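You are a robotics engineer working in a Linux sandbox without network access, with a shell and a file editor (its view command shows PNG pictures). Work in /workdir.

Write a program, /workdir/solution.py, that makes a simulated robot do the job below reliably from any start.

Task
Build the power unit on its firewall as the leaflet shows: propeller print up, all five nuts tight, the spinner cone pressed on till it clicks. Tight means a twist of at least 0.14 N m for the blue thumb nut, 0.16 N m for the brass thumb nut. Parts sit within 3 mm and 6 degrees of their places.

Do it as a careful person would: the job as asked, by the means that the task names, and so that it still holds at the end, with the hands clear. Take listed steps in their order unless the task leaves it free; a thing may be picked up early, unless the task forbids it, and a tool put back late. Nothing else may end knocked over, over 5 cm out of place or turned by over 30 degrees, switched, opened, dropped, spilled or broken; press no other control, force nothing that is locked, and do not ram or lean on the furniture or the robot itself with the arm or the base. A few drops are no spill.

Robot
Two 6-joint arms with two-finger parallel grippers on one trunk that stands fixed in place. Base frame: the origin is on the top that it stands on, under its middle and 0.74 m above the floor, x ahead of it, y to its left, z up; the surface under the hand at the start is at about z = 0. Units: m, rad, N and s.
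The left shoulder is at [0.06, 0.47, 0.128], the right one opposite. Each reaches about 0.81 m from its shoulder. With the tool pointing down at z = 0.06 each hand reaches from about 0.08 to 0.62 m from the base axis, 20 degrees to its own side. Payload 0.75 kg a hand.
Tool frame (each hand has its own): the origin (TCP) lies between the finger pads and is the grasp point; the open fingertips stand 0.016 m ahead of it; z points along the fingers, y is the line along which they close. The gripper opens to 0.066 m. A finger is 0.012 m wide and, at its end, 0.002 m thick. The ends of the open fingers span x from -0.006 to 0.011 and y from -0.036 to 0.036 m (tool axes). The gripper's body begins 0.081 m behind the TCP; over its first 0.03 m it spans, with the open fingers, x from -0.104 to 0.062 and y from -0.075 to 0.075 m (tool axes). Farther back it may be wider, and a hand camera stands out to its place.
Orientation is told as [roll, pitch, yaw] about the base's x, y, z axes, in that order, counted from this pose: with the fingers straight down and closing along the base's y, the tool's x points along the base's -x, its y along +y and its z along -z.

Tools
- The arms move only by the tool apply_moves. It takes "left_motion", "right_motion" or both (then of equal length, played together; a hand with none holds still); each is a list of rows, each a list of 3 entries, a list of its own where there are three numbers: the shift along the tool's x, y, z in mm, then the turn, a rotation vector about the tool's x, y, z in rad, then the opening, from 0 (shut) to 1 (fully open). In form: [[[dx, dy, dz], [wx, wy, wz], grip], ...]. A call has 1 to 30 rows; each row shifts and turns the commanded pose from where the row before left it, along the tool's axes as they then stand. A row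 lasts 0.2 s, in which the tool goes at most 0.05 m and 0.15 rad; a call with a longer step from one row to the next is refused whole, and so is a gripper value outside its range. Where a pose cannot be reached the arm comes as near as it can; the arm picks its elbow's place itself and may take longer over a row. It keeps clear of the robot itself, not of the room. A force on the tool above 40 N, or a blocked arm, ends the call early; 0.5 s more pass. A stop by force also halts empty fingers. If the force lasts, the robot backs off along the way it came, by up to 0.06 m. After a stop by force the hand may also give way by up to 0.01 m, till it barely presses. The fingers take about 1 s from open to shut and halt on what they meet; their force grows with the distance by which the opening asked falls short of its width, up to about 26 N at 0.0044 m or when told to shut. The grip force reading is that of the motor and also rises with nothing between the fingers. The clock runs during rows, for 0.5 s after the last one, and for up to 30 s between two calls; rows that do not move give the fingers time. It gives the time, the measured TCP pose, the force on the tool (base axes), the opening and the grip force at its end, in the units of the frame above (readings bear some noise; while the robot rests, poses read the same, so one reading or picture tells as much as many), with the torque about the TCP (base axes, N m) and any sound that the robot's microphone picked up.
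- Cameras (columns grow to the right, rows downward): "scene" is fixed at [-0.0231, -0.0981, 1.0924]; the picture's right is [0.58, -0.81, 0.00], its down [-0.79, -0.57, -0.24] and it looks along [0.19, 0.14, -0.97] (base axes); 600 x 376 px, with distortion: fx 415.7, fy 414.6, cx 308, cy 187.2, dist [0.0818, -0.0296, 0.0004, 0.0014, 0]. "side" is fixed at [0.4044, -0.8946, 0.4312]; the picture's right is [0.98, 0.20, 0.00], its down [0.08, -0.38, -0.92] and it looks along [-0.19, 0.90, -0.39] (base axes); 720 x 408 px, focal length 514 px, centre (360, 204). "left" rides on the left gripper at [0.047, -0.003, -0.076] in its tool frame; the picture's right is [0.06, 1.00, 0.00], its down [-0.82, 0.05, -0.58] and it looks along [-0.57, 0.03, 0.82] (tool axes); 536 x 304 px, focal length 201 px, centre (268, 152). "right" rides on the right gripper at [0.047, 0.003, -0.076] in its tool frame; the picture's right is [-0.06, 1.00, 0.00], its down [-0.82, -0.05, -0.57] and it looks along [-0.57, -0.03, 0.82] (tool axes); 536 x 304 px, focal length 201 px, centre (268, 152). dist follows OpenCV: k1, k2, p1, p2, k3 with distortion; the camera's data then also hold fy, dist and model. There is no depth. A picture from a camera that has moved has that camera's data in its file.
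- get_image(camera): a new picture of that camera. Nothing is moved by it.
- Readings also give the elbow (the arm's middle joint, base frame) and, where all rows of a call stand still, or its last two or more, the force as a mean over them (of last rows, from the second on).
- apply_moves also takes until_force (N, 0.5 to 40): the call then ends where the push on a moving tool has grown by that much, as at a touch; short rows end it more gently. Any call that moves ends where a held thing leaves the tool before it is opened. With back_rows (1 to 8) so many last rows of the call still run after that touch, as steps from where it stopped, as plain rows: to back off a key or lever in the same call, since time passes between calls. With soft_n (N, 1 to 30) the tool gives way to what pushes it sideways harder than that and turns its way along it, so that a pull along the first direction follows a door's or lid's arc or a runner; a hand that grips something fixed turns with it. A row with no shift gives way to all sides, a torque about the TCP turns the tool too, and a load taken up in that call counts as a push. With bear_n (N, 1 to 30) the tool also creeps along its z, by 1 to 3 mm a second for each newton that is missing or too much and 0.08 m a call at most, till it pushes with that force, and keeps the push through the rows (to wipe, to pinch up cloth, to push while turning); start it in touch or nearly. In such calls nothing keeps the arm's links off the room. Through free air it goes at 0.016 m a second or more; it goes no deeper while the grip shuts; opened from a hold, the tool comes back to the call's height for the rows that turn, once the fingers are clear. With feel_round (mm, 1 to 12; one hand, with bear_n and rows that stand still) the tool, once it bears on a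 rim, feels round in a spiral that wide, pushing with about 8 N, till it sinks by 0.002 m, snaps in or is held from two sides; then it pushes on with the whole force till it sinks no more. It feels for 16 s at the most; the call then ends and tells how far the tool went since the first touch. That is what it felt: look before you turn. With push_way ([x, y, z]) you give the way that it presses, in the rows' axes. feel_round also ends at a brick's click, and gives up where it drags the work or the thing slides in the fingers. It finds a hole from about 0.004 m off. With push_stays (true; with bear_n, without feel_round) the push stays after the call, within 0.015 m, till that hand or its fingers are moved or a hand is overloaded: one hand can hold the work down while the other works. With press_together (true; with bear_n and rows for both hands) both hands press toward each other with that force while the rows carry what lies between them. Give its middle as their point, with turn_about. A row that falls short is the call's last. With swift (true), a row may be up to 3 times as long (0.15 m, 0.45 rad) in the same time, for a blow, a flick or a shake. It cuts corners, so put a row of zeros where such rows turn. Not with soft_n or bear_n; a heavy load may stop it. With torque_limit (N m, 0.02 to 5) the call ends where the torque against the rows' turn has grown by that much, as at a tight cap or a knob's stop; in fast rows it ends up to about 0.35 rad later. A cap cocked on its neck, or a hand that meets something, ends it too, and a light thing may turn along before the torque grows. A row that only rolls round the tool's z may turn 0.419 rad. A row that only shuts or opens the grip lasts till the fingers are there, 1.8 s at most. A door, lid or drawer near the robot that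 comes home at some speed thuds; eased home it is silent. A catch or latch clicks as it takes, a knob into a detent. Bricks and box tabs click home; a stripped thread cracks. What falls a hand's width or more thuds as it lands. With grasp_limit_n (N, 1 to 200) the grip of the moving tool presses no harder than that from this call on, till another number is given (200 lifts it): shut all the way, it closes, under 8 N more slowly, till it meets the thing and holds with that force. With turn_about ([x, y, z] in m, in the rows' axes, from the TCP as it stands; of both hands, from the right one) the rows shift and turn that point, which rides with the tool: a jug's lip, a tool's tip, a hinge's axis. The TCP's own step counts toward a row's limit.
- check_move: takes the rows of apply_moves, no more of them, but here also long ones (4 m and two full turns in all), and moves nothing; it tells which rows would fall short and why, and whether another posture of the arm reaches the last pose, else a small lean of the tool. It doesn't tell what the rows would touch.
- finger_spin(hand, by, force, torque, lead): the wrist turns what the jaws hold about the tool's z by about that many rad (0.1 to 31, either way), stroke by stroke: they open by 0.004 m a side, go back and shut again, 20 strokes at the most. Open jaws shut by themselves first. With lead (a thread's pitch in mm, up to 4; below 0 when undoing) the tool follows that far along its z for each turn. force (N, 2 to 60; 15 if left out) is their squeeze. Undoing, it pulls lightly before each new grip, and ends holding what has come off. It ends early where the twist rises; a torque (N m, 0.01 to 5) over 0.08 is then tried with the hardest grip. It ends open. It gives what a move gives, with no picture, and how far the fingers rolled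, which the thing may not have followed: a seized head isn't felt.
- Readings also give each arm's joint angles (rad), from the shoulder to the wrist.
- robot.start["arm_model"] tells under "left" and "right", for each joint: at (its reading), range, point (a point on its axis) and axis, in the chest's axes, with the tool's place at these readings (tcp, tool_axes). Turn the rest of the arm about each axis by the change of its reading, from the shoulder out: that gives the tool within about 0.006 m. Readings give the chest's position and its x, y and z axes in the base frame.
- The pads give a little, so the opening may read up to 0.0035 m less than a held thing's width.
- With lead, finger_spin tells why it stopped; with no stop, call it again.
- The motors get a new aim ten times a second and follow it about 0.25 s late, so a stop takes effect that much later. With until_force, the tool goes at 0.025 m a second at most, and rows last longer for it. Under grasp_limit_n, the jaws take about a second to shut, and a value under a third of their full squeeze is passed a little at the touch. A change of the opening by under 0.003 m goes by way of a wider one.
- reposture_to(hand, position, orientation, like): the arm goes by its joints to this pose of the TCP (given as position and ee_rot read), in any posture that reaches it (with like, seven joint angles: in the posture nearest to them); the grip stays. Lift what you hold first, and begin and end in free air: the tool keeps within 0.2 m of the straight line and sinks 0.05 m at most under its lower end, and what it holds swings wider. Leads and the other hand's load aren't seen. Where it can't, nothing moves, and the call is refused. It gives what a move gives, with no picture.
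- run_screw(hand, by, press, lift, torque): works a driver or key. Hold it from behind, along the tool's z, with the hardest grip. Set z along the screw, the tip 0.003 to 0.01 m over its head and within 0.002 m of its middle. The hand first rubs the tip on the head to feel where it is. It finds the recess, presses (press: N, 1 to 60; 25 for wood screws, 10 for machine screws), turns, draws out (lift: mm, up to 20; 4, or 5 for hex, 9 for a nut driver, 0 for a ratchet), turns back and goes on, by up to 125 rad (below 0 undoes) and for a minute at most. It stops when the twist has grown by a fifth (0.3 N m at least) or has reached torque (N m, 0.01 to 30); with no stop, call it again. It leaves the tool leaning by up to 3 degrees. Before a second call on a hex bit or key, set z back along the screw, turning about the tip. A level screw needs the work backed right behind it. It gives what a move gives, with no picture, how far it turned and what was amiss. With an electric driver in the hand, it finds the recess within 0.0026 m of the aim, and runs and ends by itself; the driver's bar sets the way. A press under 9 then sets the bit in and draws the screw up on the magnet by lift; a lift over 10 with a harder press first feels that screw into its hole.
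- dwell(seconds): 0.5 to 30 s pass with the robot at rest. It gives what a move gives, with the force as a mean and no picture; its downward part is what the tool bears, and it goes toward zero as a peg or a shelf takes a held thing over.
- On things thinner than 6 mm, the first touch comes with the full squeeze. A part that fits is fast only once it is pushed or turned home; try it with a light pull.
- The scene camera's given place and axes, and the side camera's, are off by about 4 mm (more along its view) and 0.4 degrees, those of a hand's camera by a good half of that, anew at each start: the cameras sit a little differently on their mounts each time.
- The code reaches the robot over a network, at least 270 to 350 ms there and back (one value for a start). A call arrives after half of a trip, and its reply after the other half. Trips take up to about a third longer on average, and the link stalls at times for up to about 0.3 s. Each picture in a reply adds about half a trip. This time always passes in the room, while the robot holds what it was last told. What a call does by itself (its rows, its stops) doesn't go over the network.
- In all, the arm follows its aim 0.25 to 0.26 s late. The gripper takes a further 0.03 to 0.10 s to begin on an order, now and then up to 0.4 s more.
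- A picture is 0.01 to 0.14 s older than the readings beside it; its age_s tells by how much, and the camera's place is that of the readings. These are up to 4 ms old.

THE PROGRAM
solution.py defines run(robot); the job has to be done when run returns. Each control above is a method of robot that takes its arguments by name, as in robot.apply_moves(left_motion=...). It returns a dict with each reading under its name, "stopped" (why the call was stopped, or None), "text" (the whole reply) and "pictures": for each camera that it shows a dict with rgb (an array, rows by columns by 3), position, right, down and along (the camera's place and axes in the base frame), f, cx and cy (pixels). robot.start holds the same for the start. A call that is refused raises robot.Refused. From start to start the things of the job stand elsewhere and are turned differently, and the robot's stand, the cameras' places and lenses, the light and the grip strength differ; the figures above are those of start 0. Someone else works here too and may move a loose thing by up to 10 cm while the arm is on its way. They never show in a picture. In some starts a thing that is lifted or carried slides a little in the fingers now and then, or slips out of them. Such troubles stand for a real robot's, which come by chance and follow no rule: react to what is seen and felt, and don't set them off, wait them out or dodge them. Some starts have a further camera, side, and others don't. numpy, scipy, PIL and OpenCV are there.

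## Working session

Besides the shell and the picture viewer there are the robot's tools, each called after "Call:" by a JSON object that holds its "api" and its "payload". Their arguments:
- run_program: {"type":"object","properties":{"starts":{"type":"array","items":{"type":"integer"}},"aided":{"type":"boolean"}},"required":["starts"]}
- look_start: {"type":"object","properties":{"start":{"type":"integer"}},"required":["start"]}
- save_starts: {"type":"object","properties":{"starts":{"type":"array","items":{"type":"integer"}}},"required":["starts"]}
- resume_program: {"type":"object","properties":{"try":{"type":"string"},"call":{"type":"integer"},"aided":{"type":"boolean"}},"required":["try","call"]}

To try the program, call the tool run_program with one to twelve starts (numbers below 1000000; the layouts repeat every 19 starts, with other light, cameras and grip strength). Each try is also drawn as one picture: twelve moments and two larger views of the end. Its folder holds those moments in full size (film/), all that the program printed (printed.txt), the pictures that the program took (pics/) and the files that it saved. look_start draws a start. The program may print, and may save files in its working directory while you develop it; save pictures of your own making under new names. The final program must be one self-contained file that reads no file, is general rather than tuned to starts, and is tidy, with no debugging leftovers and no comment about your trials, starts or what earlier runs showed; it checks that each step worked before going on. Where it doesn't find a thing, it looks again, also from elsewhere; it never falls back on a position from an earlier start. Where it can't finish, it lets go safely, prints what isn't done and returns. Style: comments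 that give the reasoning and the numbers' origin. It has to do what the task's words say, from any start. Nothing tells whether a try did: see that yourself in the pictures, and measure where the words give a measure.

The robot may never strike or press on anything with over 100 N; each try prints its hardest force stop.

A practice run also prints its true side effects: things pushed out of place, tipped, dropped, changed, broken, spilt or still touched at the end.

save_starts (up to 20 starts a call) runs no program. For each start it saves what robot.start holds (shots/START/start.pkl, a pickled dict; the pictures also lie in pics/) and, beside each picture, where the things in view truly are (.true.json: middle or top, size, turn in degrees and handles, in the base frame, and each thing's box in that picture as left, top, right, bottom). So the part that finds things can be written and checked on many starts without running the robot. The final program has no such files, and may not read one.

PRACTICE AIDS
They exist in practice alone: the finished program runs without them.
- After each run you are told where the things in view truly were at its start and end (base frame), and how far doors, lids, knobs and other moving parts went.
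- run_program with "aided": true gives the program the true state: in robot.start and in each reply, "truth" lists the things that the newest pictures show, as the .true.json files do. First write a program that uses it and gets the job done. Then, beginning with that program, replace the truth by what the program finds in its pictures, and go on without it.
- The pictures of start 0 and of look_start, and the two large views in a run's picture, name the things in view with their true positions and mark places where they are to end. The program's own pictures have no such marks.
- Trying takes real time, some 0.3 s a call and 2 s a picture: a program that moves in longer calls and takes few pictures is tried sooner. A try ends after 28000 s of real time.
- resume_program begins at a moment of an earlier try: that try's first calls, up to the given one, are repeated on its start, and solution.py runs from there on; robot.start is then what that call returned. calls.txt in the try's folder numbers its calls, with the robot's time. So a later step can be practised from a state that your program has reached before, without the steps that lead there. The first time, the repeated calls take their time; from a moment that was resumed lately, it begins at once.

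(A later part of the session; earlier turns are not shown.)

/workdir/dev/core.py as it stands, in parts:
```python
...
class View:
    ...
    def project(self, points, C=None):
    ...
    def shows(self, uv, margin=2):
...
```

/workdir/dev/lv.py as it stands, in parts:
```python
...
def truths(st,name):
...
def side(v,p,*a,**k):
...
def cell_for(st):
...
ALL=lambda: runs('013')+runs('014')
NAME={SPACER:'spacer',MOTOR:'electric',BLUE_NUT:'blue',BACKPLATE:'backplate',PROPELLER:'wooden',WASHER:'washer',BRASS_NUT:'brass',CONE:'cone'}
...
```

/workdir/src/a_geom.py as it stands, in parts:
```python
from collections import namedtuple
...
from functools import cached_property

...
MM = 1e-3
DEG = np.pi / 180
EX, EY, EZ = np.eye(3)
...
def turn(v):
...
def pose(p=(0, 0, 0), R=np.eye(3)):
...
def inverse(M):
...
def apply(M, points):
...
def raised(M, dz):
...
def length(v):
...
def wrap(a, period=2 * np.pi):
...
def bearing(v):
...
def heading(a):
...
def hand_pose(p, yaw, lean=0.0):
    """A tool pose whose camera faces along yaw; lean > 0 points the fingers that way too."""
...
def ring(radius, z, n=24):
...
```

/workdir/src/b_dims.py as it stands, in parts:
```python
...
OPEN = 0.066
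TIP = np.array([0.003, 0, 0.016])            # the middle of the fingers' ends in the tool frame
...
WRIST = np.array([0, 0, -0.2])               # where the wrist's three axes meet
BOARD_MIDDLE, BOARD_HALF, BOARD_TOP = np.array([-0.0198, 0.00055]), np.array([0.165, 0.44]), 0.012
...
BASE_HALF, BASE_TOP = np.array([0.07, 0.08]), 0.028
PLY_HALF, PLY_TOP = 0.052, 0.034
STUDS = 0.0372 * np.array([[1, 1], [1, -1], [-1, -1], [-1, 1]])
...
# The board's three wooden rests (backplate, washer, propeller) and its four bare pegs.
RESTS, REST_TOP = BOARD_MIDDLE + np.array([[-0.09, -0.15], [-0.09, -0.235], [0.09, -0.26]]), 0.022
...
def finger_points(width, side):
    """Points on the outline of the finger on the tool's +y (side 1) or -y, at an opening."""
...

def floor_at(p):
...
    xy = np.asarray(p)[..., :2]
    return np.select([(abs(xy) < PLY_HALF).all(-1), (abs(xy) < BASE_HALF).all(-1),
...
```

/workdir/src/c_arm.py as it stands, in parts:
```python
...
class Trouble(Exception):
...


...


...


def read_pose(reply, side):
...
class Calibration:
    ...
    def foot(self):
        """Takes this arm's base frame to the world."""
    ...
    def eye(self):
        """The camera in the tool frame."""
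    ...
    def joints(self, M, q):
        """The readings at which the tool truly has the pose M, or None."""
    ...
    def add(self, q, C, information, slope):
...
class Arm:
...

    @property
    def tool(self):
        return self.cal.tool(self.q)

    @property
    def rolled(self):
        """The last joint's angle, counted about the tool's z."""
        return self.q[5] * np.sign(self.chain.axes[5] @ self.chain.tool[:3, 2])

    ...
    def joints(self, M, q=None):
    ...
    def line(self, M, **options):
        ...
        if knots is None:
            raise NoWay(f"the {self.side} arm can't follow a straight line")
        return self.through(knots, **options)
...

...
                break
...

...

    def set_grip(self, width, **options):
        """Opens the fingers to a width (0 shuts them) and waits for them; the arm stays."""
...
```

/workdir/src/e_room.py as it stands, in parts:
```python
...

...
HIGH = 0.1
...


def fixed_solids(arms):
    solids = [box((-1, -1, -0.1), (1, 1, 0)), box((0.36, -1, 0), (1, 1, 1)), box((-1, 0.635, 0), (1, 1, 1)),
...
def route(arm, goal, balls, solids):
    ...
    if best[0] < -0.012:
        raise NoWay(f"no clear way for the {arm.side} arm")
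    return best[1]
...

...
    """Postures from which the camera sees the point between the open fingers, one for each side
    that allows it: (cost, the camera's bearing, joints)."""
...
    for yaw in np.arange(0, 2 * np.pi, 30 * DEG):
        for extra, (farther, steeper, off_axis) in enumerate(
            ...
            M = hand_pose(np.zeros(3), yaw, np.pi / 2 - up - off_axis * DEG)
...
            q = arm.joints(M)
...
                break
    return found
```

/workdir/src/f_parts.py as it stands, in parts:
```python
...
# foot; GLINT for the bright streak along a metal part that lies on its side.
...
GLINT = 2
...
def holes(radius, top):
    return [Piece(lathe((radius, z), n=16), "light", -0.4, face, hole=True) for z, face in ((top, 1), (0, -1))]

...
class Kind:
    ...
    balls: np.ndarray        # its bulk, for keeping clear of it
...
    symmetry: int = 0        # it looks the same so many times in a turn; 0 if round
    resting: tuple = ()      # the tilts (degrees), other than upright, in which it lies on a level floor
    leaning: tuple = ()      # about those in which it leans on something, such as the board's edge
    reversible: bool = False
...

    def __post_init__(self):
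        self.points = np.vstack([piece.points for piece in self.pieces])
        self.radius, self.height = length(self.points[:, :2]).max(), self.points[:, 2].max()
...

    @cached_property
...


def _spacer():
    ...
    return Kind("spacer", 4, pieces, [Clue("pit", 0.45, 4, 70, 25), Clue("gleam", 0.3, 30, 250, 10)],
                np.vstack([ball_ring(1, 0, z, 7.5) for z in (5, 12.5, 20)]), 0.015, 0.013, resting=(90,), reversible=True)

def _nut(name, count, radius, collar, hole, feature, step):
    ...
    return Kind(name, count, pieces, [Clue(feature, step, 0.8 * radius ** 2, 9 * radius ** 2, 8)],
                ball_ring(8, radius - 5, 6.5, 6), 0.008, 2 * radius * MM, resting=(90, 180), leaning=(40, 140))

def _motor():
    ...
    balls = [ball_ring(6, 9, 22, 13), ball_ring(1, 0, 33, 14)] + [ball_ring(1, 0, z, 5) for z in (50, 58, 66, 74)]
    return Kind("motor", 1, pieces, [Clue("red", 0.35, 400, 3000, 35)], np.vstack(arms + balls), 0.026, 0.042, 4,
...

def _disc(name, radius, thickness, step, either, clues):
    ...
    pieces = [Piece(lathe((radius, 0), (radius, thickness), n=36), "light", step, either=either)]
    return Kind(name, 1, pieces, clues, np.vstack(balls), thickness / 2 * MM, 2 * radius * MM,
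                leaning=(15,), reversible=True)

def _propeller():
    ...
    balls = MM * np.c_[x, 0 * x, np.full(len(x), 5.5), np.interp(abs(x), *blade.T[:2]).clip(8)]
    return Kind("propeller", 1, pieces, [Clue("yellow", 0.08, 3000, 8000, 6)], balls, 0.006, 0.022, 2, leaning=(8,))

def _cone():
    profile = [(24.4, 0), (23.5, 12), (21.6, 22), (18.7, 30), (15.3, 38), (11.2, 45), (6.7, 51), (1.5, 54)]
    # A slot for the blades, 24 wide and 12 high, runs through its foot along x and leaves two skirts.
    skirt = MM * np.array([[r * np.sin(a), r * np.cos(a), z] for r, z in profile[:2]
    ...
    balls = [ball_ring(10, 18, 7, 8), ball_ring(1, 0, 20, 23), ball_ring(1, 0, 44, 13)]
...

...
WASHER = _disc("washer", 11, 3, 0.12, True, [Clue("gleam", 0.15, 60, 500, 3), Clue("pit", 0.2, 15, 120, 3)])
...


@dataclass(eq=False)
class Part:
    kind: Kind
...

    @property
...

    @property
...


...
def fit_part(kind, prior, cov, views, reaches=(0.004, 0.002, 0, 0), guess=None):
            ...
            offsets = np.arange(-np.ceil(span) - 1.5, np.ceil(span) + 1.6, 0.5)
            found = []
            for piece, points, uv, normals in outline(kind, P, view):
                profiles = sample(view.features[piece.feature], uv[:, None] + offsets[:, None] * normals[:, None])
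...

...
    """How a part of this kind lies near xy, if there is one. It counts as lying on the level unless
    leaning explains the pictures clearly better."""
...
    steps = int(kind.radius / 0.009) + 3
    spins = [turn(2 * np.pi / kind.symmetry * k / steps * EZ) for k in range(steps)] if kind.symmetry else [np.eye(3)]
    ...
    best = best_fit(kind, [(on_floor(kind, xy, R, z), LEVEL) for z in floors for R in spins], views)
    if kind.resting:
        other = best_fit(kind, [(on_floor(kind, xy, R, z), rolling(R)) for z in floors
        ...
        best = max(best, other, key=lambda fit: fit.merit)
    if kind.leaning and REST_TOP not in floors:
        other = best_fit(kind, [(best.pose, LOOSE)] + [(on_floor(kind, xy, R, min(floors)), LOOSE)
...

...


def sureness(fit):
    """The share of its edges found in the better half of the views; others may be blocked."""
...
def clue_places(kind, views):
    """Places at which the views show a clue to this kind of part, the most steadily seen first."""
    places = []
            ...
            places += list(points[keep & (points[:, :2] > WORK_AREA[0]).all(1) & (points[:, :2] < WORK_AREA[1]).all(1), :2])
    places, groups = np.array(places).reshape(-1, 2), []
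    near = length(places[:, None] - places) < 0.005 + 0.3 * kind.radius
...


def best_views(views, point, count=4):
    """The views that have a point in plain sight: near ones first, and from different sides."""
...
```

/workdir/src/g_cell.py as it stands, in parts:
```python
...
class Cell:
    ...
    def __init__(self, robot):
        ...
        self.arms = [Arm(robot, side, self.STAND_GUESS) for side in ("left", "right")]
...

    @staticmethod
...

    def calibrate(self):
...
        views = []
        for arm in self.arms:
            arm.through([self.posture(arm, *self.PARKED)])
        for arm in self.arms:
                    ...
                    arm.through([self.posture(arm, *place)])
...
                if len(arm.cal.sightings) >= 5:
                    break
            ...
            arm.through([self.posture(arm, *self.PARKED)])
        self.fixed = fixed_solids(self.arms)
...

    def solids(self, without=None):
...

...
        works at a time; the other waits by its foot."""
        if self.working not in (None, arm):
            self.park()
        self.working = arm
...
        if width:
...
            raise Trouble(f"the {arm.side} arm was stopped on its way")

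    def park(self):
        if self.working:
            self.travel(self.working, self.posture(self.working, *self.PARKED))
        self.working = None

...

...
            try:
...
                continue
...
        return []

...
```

View /workdir/v/m.png

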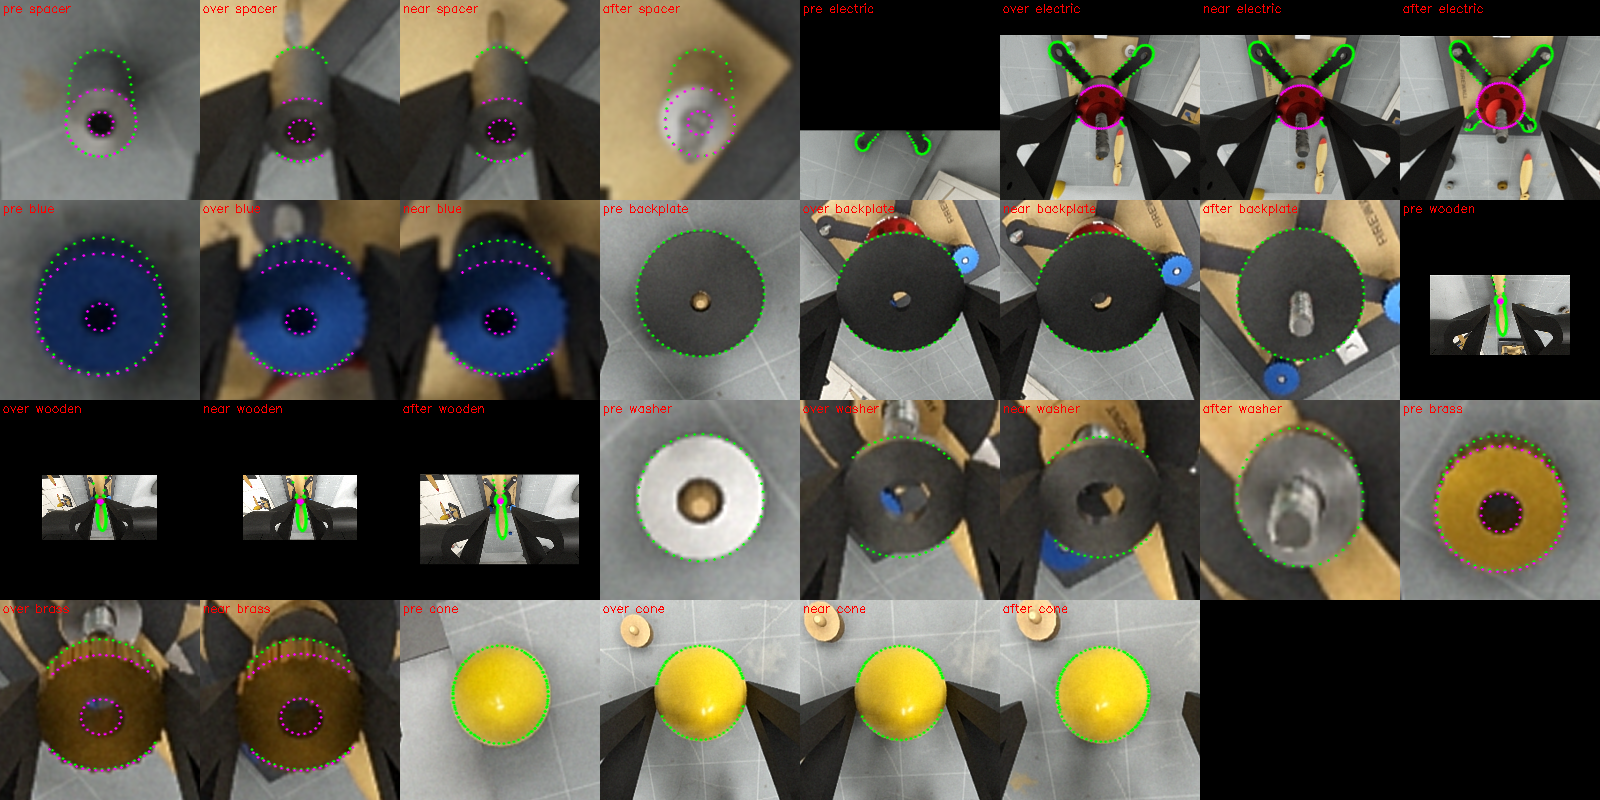

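```bash
cd /workdir; python3 - <<'E'
s=open('src/a_geom.py').read()
s=s.replace('from dataclasses import dataclass\n','from dataclasses import dataclass, replace\n')
open('src/a_geom.py','w').write(s)

s=open('src/b_dims.py').read()
a=s.index('def floor_at')
s=s[:a]+'''def floor_at(p):
    """The height of the bare table, board, rest or stand under the points."""
    xy = np.asarray(p)[..., :2]
    return np.select([(abs(xy) < PLY_HALF).all(-1), (abs(xy) < BASE_HALF).all(-1),
                      (length(xy[..., None, :] - RESTS) < 0.006).any(-1),
                      (abs(xy - BOARD_MIDDLE) < BOARD_HALF).all(-1)], [PLY_TOP, BASE_TOP, REST_TOP, BOARD_TOP], 0.0)


'''
s=s.replace('''WRIST = np''','''PINCH = np.array([0.0025, 0, 0.012])         # where they hold a part
WRIST = np''')
s=s.replace('STUD_TOP = 0.075\n','STUD_TOP, SHAFT_TOP = 0.075, 0.137\n')
open('src/b_dims.py','w').write(s)

s=open('src/f_parts.py').read()
s=s.replace('''Piece = namedtuple("Piece", "points feature step face either", defaults=(0, False))''','''Piece = namedtuple("Piece", "points feature step face either hole", defaults=(0, False, False))''')
s=s.replace('"light", -0.4, face) for z','"light", -0.4, face, hole=True) for z')
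s=s.replace('''    symmetry: int = 0 ''','''    pinch: float             # how high above its foot the fingers hold it
    width: float             # its width there
    symmetry: int = 0 ''')
s=s.replace('''    reversible: bool = False

''','''    reversible: bool = False
    weight: float = 0.0      # N, where it matters to the arm

''')
s=s.replace('''        self.middle = pose(self.points[:, 2].mean() * EZ)
''','''        self.middle = pose(self.height / 2 * EZ)

    @cached_property
    def on_pin(self):
        """The same with a stud or the shaft in its hole, which then doesn't look black."""
        return replace(self, pieces=[piece for piece in self.pieces if not piece.hole])
''')
s=s.replace('for z in (5, 12.5, 20)]), resting','for z in (5, 12.5, 20)]), 0.015, 0.013, resting')
s=s.replace('ball_ring(8, radius - 5, 6.5, 6), resting','ball_ring(8, radius - 5, 6.5, 6), 0.008, 2 * radius * MM, resting')
s=s.replace('np.vstack(arms + balls), 4, leaning=(12,))','np.vstack(arms + balls), 0.026, 0.042, 4,\n                leaning=(12,), weight=2.3)')
s=s.replace('np.vstack(balls), leaning=(15,)','np.vstack(balls), thickness / 2 * MM, 2 * radius * MM,\n                leaning=(15,)')
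s=s.replace('balls, 2)','balls, 0.006, 0.022, 2, leaning=(8,))')
s=s.replace('''    return Kind("cone", 1, pieces, [Clue("yellow", 0.45, 900, 4500, 22)], np.vstack(balls), 2, (118,), (20,))''','''    return Kind("cone", 1, pieces, [Clue("yellow", 0.45, 900, 4500, 22)], np.vstack(balls), 0.016, 0.048, 2,
                resting=(118,), leaning=(20,))''')
s=s.replace("[(24.4, 0), (23.5, 12.8), (21.6, 22), (19.2, 30), (15.7, 38), (11.6, 45), (7.5, 51), (1.5, 54.6)]","[(24.4, 0), (23.5, 12), (21.6, 22), (18.7, 30), (15.3, 38), (11.2, 45), (6.7, 51), (1.5, 54)]").replace("24 wide and 13 high","24 wide and 12 high")
s=s.replace('''KINDS = [SPACER, MOTOR, BLUE_NUT, BACKPLATE, PROPELLER, WASHER, BRASS_NUT, CONE]
''','''KINDS = [MOTOR, CONE, PROPELLER, BLUE_NUT, BACKPLATE, BRASS_NUT, WASHER, SPACER]      # the plainest to see first


@dataclass(eq=False)
class Part:
    kind: Kind
    pose: np.ndarray = None      # None while its place is unknown
    fitted: bool = False         # it sits in its place in the unit

    @property
    def middle(self):
        return apply(self.pose, self.kind.middle[:3, 3])

    @property
    def balls(self):
        return np.zeros((0, 4)) if self.pose is None else placed(self.pose, self.kind.balls)
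''')
s=s.replace('''def recognise(kind, xy, views, floor=None):''','''def recognise(kind, xy, views):''')
s=s.replace('''    floors = [floor] if floor else set(floor_at(np.r_[xy[:2], 0] + ring(0.004, 0, 8)))
''','''    floors = set(floor_at(np.r_[xy[:2], 0] + np.vstack([ring(0, 0, 1), ring(0.009, 0, 8)])))
''').replace('if not floor and kind.resting','if kind.resting').replace('if not floor and kind.leaning','if kind.leaning and REST_TOP not in floors')
a=s.index('    places, groups = np.array(places)'); b=s.index('def best_views')
s=s[:a]+'''    places, groups = np.array(places).reshape(-1, 2), []
    near = length(places[:, None] - places) < 0.005 + 0.3 * kind.radius
    while near.any():
        group = near[near.sum(1).argmax()].copy()
        groups.append(np.r_[np.median(places[group], axis=0), BOARD_TOP, group.sum()])
        near[group], near[:, group] = False, False
    groups = np.array(groups).reshape(-1, 4)
    chances = sum(view.shows(view.project(groups[:, :3])) & (length(groups[:, :3] - view.C[:3, 3]) < 0.42) for view in views)
    return [group[:2] for group in groups[np.argsort(-groups[:, 3] / (chances + 2))]]


'''+s[b:]
s=s.replace('the most often seen first','the most steadily seen first')
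open('src/f_parts.py','w').write(s)

s=open('src/e_room.py').read()
s=s.replace('''def viewpoints(arm, point, balls, solids, distance=0.16, elevation=58 * DEG):''','''def viewpoints(arm, point, solids, distance, elevation=58 * DEG):''')
s=s.replace('''    found = []
    for yaw in np.arange(0, 2 * np.pi, 30''','''    found, balls, all_solids = [], hand_balls(OPEN), np.vstack([solids, CLUTTER])
    for yaw in np.arange(0, 2 * np.pi, 30''')
a=s.index('            M[:3, 3] = (point + (distance')
s=s[:a]+'''            sight = np.sin(up) * EZ - np.cos(up) * heading(yaw)
            M[:3, 3] = point + (distance + farther) * sight - M[:3, :3] @ arm.cal.eye()[:3, 3]
            M = raised(M, max(HIGH - apply(M, TIP)[2], 0))
            q = arm.joints(M)
            if q is not None and arm_clearance(arm, q, balls, all_solids) > 0.008:
                blocked = clearance(np.c_[point + np.outer(np.arange(0.03, 0.2, 0.015), sight), np.zeros(12)], solids) < 0.004
                found.append((0.35 * extra + 0.5 * strain(q) + 2 * blocked, yaw, q))
                break
    return found


'''
s=s.replace('''def fixed_solids(arms):''','''# A loose part may be moved unseen, so the hands travel above the tallest: the motor ends at 0.09 m.
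HIGH = 0.1
CLUTTER = box((-1, -1, 0), (1, 1, HIGH - 0.017))


def fixed_solids(arms):''')
open('src/e_room.py','w').write(s)

s=open('src/c_arm.py').read()
s=s.replace('''    def set_grip(self, width''','''    def settle(self, point, target, sideways, upward, tries=4):
        """Glides till the point is at the target, within these distances, or the tries are used up."""
        for _ in range(tries):
            off = apply(self.tool, point) - target
            if length(off[:2]) < sideways and abs(off[2]) < upward:
                break
            if not self.glide(point, target):
                raise Trouble(f"the {self.side} hand was stopped")

    def bear(self, newtons, way, **options):
        """Sinks straight down, about so far at most, till the hand pushes with this force."""
        down = -self.cal.foot()[2, :3] @ self.servo.command[:3, :3]
        rows = min(int(max(way, 0) / 0.003) + 5, 30)      # it sinks at 0.016 m/s through free air
        return self.send([self.servo.command] * rows, bear_n=newtons, push_way=down.round(4).tolist(), **options)

    def set_grip(self, width''')
s=s.replace('''    @property
    def shoulder(self):''','''    @property
    def twist(self):
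        """The torque with which the hand turns something clockwise."""
        return -self.torque @ read_pose(self.reply, self.side)[:3, 2]

    @property
    def shoulder(self):''')
open('src/c_arm.py','w').write(s)

s=open('src/g_cell.py').read()
s=s.replace('''        self.parts, self.fixed, self.working = [], None, None
''','''        self.parts = [Part(kind) for kind in KINDS for _ in range(kind.count)]
        self.fixed, self.working, self.held, self.visits = None, None, None, []
''')
s=s.replace('''    def calibrate(self):
        for arm in self.arms:
''','''    def calibrate(self):
        """Finds the stand, and each arm's errors. Gives the pictures taken once they were known."""
        views = []
        for arm in self.arms:
''').replace('''                    self.look(arm)
''','''                    views += [self.look(arm)][:len(arm.cal.sightings) > 2]
''').replace('''        self.fixed = fixed_solids(self.arms)
''','''        self.fixed = fixed_solids(self.arms)
        return views
''')
a=s.index('    def travel(')
s=s[:a]+'''    def travel(self, arm, q, width=None):
        """Takes an arm to the joints q, opening its empty fingers to a width on the way. Only one arm
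        works at a time; the other waits by its foot."""
        if self.working not in (None, arm):
            self.park()
        self.working = arm
        part, H = self.held or (None, None)
        balls = hand_balls(max(arm.opening, width or 0), placed(H, part.kind.balls) if part else np.zeros((0, 4)))
        knots = route(arm, q, balls, np.vstack([self.solids(part), CLUTTER]))
        if width:
            arm.grip = min(width / OPEN, 1)
        if not arm.through(knots):
            raise Trouble(f"the {arm.side} arm was stopped on its way")

    def park(self):
        if self.working:
            self.travel(self.working, self.posture(self.working, *self.PARKED))
        self.working = None

    def visit(self, point, distance, without=None, arms=None):
        """Takes a picture of a point, from a side that it hasn't been seen from if there is one.
        Gives a list of the one view, or of none."""
        def cost(option):
            arm, (own, yaw, q) = option
            again = sum(max(1.3 - abs(wrap(yaw - side)), 0) for place, side in self.visits if length(place - point) < 0.02)
            return own + 2.5 * again + 0.6 * abs(q - arm.q) @ REACH_PER_JOINT + 0.7 * (arm is not self.working)

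        solids = self.solids(without)
        options = [(arm, viewpoint) for arm in arms or self.arms for viewpoint in viewpoints(arm, point, solids, distance)]
        for arm, (_, yaw, q) in sorted(options, key=cost)[:3]:
            try:
                self.travel(arm, q, OPEN)
            except NoWay:
                continue
            self.visits = self.visits[-40:] + [(point, yaw)]
            return [self.look(arm)]
        return []

    def survey(self):
        """Looks over the whole table, each arm on its own side."""
        places = [(0.06, 0.44), (0.06, 0.26), (0.06, 0.08), (-0.12, 0.08), (-0.3, 0.08), (-0.3, 0.26), (-0.12, 0.26), (-0.12, 0.44)]
        return [view for arm, mirror in zip(self.arms, (1, -1)) for x, y in places
                for view in self.visit(np.array([x, mirror * y, BOARD_TOP]), 0.27, arms=[arm])]

    def refresh(self, views, near=None):
        """Finds missing parts in the views, and parts that have been moved to within 0.1 m of near."""
        def free(point):
            solids = self.solids()
            solids[:len(self.fixed), 7] = 0
            return clearance(np.array([[*point[:2], floor_at(point) + 0.011, 0]]), solids) > 0.002

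        def still_there(part):
            return sureness(fit_part(part.kind, part.pose, LOOSE, best_views(views, part.middle))) > SURE

        for kind in KINDS:
            loose = [part for part in self.parts if part.kind is kind and not part.fitted]
            if not loose or (near is None and all(part.pose is not None for part in loose)):
                continue
            places = [xy for xy in clue_places(kind, views) if free(xy)]
            places = [xy for xy, resident in zip(RESTS, (BACKPLATE, WASHER, PROPELLER))
                      if resident is kind and loose[0].pose is None] + places
            tried = 0
            for xy in places:
                missing = [part for part in loose if part.pose is None]
                seen = best_views(views, np.r_[xy, floor_at(xy) + kind.height / 2])
                if len(seen) < 2 or not (missing or near is not None and length(xy - near[:2]) < 0.1):
                    continue
                tried += 1
                if tried > (4 + 5 * kind.count if missing else 1 + kind.count // 2):
                    break
                found = Part(kind, (fit := recognise(kind, xy, seen)).pose)
                if sureness(fit) > SURE and (free(found.middle) or floor_at(xy) == REST_TOP):
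                    moved = [part for part in loose if part.pose is not None
                             and length(part.middle - found.middle) < 0.125 and not still_there(part)]
                    for part in (missing + sorted(moved, key=lambda part: length(part.middle - found.middle)))[:1]:
                        part.pose = found.pose

    def hunt(self, part, near=None, views=()):
        """Looks for a part: in the views at hand, about its last place, and then all over the table."""
        def round_about():
            return [view for step in ring(0.09, 0, 5) for view in self.visit(np.r_[near[:2], BOARD_TOP] + step, 0.25)]

        def close_by():
            return [view for _ in range(2) for view in self.visit(np.r_[near[:2], BOARD_TOP], 0.27)]

        part.pose, views = None, list(views)
        for look_on in [list] + ([] if near is None else [close_by, round_about]) + [self.survey] * 3:
            views += look_on()
            if views:
                self.refresh(views)
            if part.pose is not None:
                return
        raise Hopeless(f"a {part.kind.name} was not found")

    def inspect(self, part):
        """Measures a loose part's pose from two sides, close by. Gives the two views."""
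        for _ in range(4):
            if part.pose is None:
                self.hunt(part)
            point, views = part.middle, []
            for count in (2, 1):
                views += [view for _ in range(count) for view in self.visit(point, 0.2, part)]
                fit = recognise(part.kind, point, views)
                if len(fit.shares) > 1 and np.sort(fit.shares)[-2:].mean() > SURE - 0.05:
                    part.pose = fit.pose
                    self.refresh(views, point)
                    return views
            self.hunt(part, point, views)
        raise Trouble(f"a {part.kind.name} could not be seen well enough")


'''
open('src/g_cell.py','w').write(s)

s=open('src/c_arm.py').read()
s=s.replace('''    """A step did not work out."""
''','''    """A step did not work out; it may be tried again."""


class NoWay(Trouble):
    """A move can't be made; the arm hasn't stirred."""


class Hopeless(Exception):
    """The job can't go on."""
''').replace('''raise Trouble(f"the {self.side} arm can't follow''','''raise NoWay(f"the {self.side} arm can't follow''')
open('src/c_arm.py','w').write(s)
s=open('src/e_room.py').read()
s=s.replace('raise Trouble(f"no clear way','raise NoWay(f"no clear way')
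open('src/e_room.py','w').write(s)
s=open('src/f_parts.py').read()
s=s.replace('''def sureness(fit):''','''SURE = 0.58      # parts that are there show 0.6 to 0.95 of their edges; other things 0.5 at most


def sureness(fit):''')
open('src/f_parts.py','w').write(s)
E
cat > src/h_plan.py <<'E'
# ------------------------------------------------------------------------------------------------
# Planning a carry: which arm takes a part, from which side and at what lean, and where it goes.
# The hand always comes down and goes up straight, with its fingers closing along a level line.
# ------------------------------------------------------------------------------------------------
# A tool pose in which the fingers take or leave a part, and the joints high above it.
Stance = namedtuple("Stance", "cost M high")
# hold: the tool in the part's frame; goal: the part's pose where it is left.
Carry = namedtuple("Carry", "cost arm hold pick put goal")
YAWS = np.arange(24) * 15 * DEG


def spread(kind, leaving=False):
    """The opening with which the fingers come to a part, or leave it."""
    return min(kind.width + (0.012 if leaving else 0.018), OPEN)


def pinching(kind, P, yaw, lean):
    """The tool's pose that pinches a part, a little higher up if the fingertips would meet the floor."""
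    M = hand_pose(apply(P, kind.pinch * EZ), yaw, lean) @ pose(-PINCH)
    tips = apply(M, np.vstack([finger_points(kind.width, side) for side in (1, -1)]))
    return raised(M, np.clip((floor_at(tips) - tips[:, 2]).max() + min(0.002, kind.height / 4), 0, 0.004))


class Planner:
    """Plans for one part among all the others."""

    def __init__(self, cell, part):
        self.arms, self.part, self.kind, self.solids = cell.arms, part, part.kind, cell.solids(part)
        self.balls = [hand_balls(spread(part.kind, leaving)) for leaving in (False, True)]
        # A reversible part may stand on either end.
        self.ends = [part.pose] + [part.pose @ pose(self.kind.height * EZ, turn(np.pi * EX))] * self.kind.reversible

    def stance(self, arm, M, P, leaving, top=0.0):
        """None if the arm can't do M and the way up from it, till hand and part P are clear of top."""
        if not 0.17 < length(apply(M, WRIST) - arm.shoulder) < arm.span:
            return None
        balls = placed(M, self.balls[leaving])
        if clearance(balls, self.solids) < -0.001:
            return None
        lowest = min((balls[:, 2] - balls[:, 3]).min(), apply(P, self.kind.points)[:, 2].min())
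        rise = max(HIGH - lowest, top + 0.016 - P[2, 3], 0.02)
        q = arm.joints(M)
        high = None if q is None else arm.joints(raised(M, rise), q)
        if high is None:
            return None
        gap = min(clearance(balls + [0, 0, dz, 0], self.solids) for dz in (0.008, 0.03))
        gap = min(gap, arm_clearance(arm, q, self.balls[leaving][-1:], self.solids),
                  arm_clearance(arm, high, self.balls[leaving], self.solids))
        if gap < -0.0005:
            return None
        return Stance(0.5 * (strain(q) + strain(high)) + 250 * max(0.006 - gap, 0), M, high)

    def direct(self, goal, top):
        """The best carry that takes an upright part to the goal, which is on a pin that ends at top."""
        kind, P, best = self.kind, min(self.ends, key=tilt_of), None
        if tilt_of(P) > 3 * DEG:
            return None
        # The propeller's blades and the cone's slots leave two sides to hold them by.
        yaws = [0, np.pi] if kind.symmetry == 2 else YAWS
        for lean in np.array([0, 6, -6, 12, -12, 18, -18, 24, -24, 30, -30, 36]) * DEG:
            leaning = 4 * abs(lean)
            if best and best.cost < leaning + 0.2:
                break
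            for arm in self.arms:
                puts = [(yaw, self.stance(arm, pinching(kind, goal, bearing(goal[:3, 0]) + yaw, lean), goal, True, top)) for yaw in yaws]
                puts = [(yaw, put) for yaw, put in puts if put]
                for yaw in yaws if puts else ():
                    pick = self.stance(arm, pinching(kind, P, bearing(P[:3, 0]) + yaw, lean), P, False)
                    for other, put in puts if pick else ():
                        cost = leaning + pick.cost + 1.5 * put.cost
                        if abs(wrap((other - yaw) * kind.symmetry)) < 1e-6 and (not best or cost < best.cost):
                            best = Carry(cost, arm, inverse(P) @ pick.M, pick, put, goal @ pose(R=turn((other - yaw) * EZ)))
        return best

    def spots(self, arm, taker):
        """Level places with room round them, the handiest for both arms first."""
        room, places = min(self.kind.radius, 0.06) + 0.012, []
        for xy in np.mgrid[-0.3:0.13:0.025, -0.45:0.46:0.025].reshape(2, -1).T:
            floors = floor_at(np.r_[xy, 0] + ring(room, 0, 8))
            far = np.array([length(xy - hand.shoulder[:2]) for hand in (arm, taker)])
            if np.ptp(floors) == 0 and floors[0] <= BOARD_TOP and far.max() < 0.66:
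                # Level floors aside, how far it is to the next thing.
                gap = min(clearance(np.array([[*xy, floors[0] + z, 0]]), self.solids[4:]) for z in (0.01, 0.07)) - self.kind.radius
                if gap > 0.012:
                    awkward = (np.maximum(far - [0.5, 0.48], 0) + np.maximum(0.27 - far, 0)).sum()
                    places.append((15 * awkward + 40 * max(0.045 - gap, 0) + length(xy - self.part.middle[:2]), *xy, floors[0]))
        return [np.array(place[1:]) for place in sorted(places)]

    def picks(self, arm):
        """For each tilt that the part would have under an upright hand: the best way to take it."""
        best = {}
        for P in self.ends:
            axis = P[:3, 2]
            for yaw in YAWS + bearing(axis if tilt_of(P) % np.pi > 0.02 else P[:3, 0]):
                askew = abs(axis @ heading(yaw + np.pi / 2))
                along_blades = self.kind is not PROPELLER or abs(P[:3, 0] @ heading(yaw)) > 0.98
                for lean in np.arange(-45, 61, 7.5) * DEG if askew < 0.17 and along_blades else ():
                    pick = self.stance(arm, pinching(self.kind, P, yaw, lean), P, False)
                    # The lean at which the hand would hold the part upright.
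                    upright = wrap(lean + np.arctan2(axis @ heading(yaw), axis[2]))
                    key = round(upright / (7.5 * DEG))
                    if pick and (cost := pick.cost + 1.5 * abs(lean) + 8 * askew) < best.get(key, [np.inf])[0]:
                        best[key] = cost, pick, P, upright
        return best.values()

    def aside(self, goal, top):
        """The best carry that stands the part upright on a free spot, from where the arm that is best
        placed for the goal can take it. If it can't be turned that far, it is left lying there."""
        kind, options = self.kind, []
        taker = min(self.arms, key=lambda arm: length(goal[:3, 3] - arm.shoulder))
        # It falls upright while its pinched point is over its foot; half of that angle is used.
        tolerance = 0.55 * np.arctan2(length(kind.points[kind.points[:, 2] < 0.001, :2]).max(), max(kind.pinch, kind.radius / 2))
        for arm in self.arms:
            for cost, pick, P, upright in self.picks(arm):
                for lean in np.arange(-45, 61, 3.75) * DEG:
                    tilt = abs(wrap(lean - upright))
                    rest = min([0, *kind.resting], key=lambda rest: abs(tilt - rest * DEG))
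                    off = abs(tilt - rest * DEG)
                    if off < (8 * DEG if rest else tolerance):
                        options.append((cost + 1.5 * abs(lean) + 2 * off / tolerance + rest / 12 + 0.5 * (arm is not taker),
                                        arm, pick, inverse(P) @ pick.M, lean))
        spots, best, refused = {arm: self.spots(arm, taker)[:30:3] for arm in self.arms}, None, set()
        for cost, arm, pick, hold, lean in sorted(options, key=lambda option: option[0])[:200]:
            if best and best.cost < cost + 0.6:
                break
            before = best
            for rank, spot in enumerate(() if (arm, lean) in refused else spots[arm]):
                for yaw in YAWS[::2]:
                    P = on_floor(kind, spot, hand_pose(spot, yaw, lean)[:3, :3] @ hold[:3, :3].T, spot[2])
                    put = self.stance(arm, P @ hold, P, True)
                    if (put and (not best or cost + put.cost + 0.1 * rank < best.cost)
                            and clearance(placed(P, kind.balls), self.solids[4:]) > 0.008):
                        best = Carry(cost + put.cost + 0.1 * rank, arm, hold, pick, put, P)
                if best is not before and rank >= 1:
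                    break
            if best is None and abs(lean) > 30 * DEG:
                refused.add((arm, lean))
        return best


E
python3 dev/mk.py
cat > dev/e1.py <<'E'
from lv import *
import time
out={}
for r in ALL()[int(sys.argv[1])::2]:
    st,V=views(r); c=cell_for(st); S=[v for v in V if v.tag=='survey 0']+[v for v in V if v.tag=='cal'][2:6]+[v for v in V if v.tag=='cal'][8:]; t0=time.process_time()
    c.refresh(S); m1=[p.kind.name for p in c.parts if p.pose is None]; t1=time.process_time()
    if m1: c.refresh(S+[v for v in V if v.tag=='survey 1'])
    bad=[]
    for p in c.parts:
        if p.pose is None: bad.append(p.kind.name+' missing'); continue
        e,t=min(((length(q-p.middle),t) for q,t in truths(st,NAME[p.kind])+sum([seen(st,v,NAME[p.kind]) for v in S],[])),key=lambda a:a[0])
        if e>0.003 or abs(t['tilt']-tilt_of(p.pose)/DEG)>6: bad.append('%s err %.0f tilt %.0f/%d'%(p.kind.name,e/MM,tilt_of(p.pose)/DEG,t['tilt']))
    print(r[-2:],'pass1 missing',m1,'bad',bad,'%.0fs %.0fs'%(t1-t0,time.process_time()-t1),flush=True)
    for p in c.parts:
        if p.pose is not None:
            f=recognise(p.kind,p.middle,best_views(V,p.middle,3))
            if sureness(f)>SURE: p.pose=f.pose
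    pickle.dump((st,[(p.kind.name,p.pose) for p in c.parts]),open('v/lay%d.pkl'%(int(r[-2:])%19),'wb'))
E
timeout 500 python3 dev/e1.py 0 > v/o1.txt 2>&1 & timeout 500 python3 dev/e1.py 1 > v/o2.txt 2>&1; wait; cat v/o1.txt v/o2.txt
```

```text
19 pass1 missing [] bad [] 5s 0s
22 pass1 missing [] bad [] 6s 0s
24 pass1 missing ['spacer'] bad ['spacer missing'] 8s 3s
26 pass1 missing [] bad [] 6s 0s
28 pass1 missing ['cone'] bad ['cone missing'] 5s 1s
30 pass1 missing [] bad [] 5s 0s
20 pass1 missing [] bad [] 6s 0s
33 pass1 missing ['spacer'] bad [] 8s 1s
35 pass1 missing ['cone'] bad [] 5s 0s
37 pass1 missing [] bad [] 6s 0s
21 pass1 missing [] bad [] 6s 0s
23 pass1 missing ['blue nut'] bad [] 6s 0s
25 pass1 missing [] bad [] 8s 0s
27 pass1 missing [] bad [] 6s 0s
29 pass1 missing [] bad ['spacer err 15 tilt 0/0'] 6s 0s
31 pass1 missing [] bad [] 6s 0s
32 pass1 missing ['blue nut', 'spacer'] bad ['blue nut err 3 tilt 168/31'] 8s 2s
34 pass1 missing ['spacer'] bad [] 8s 1s
36 pass1 missing [] bad [] 6s 0s
```

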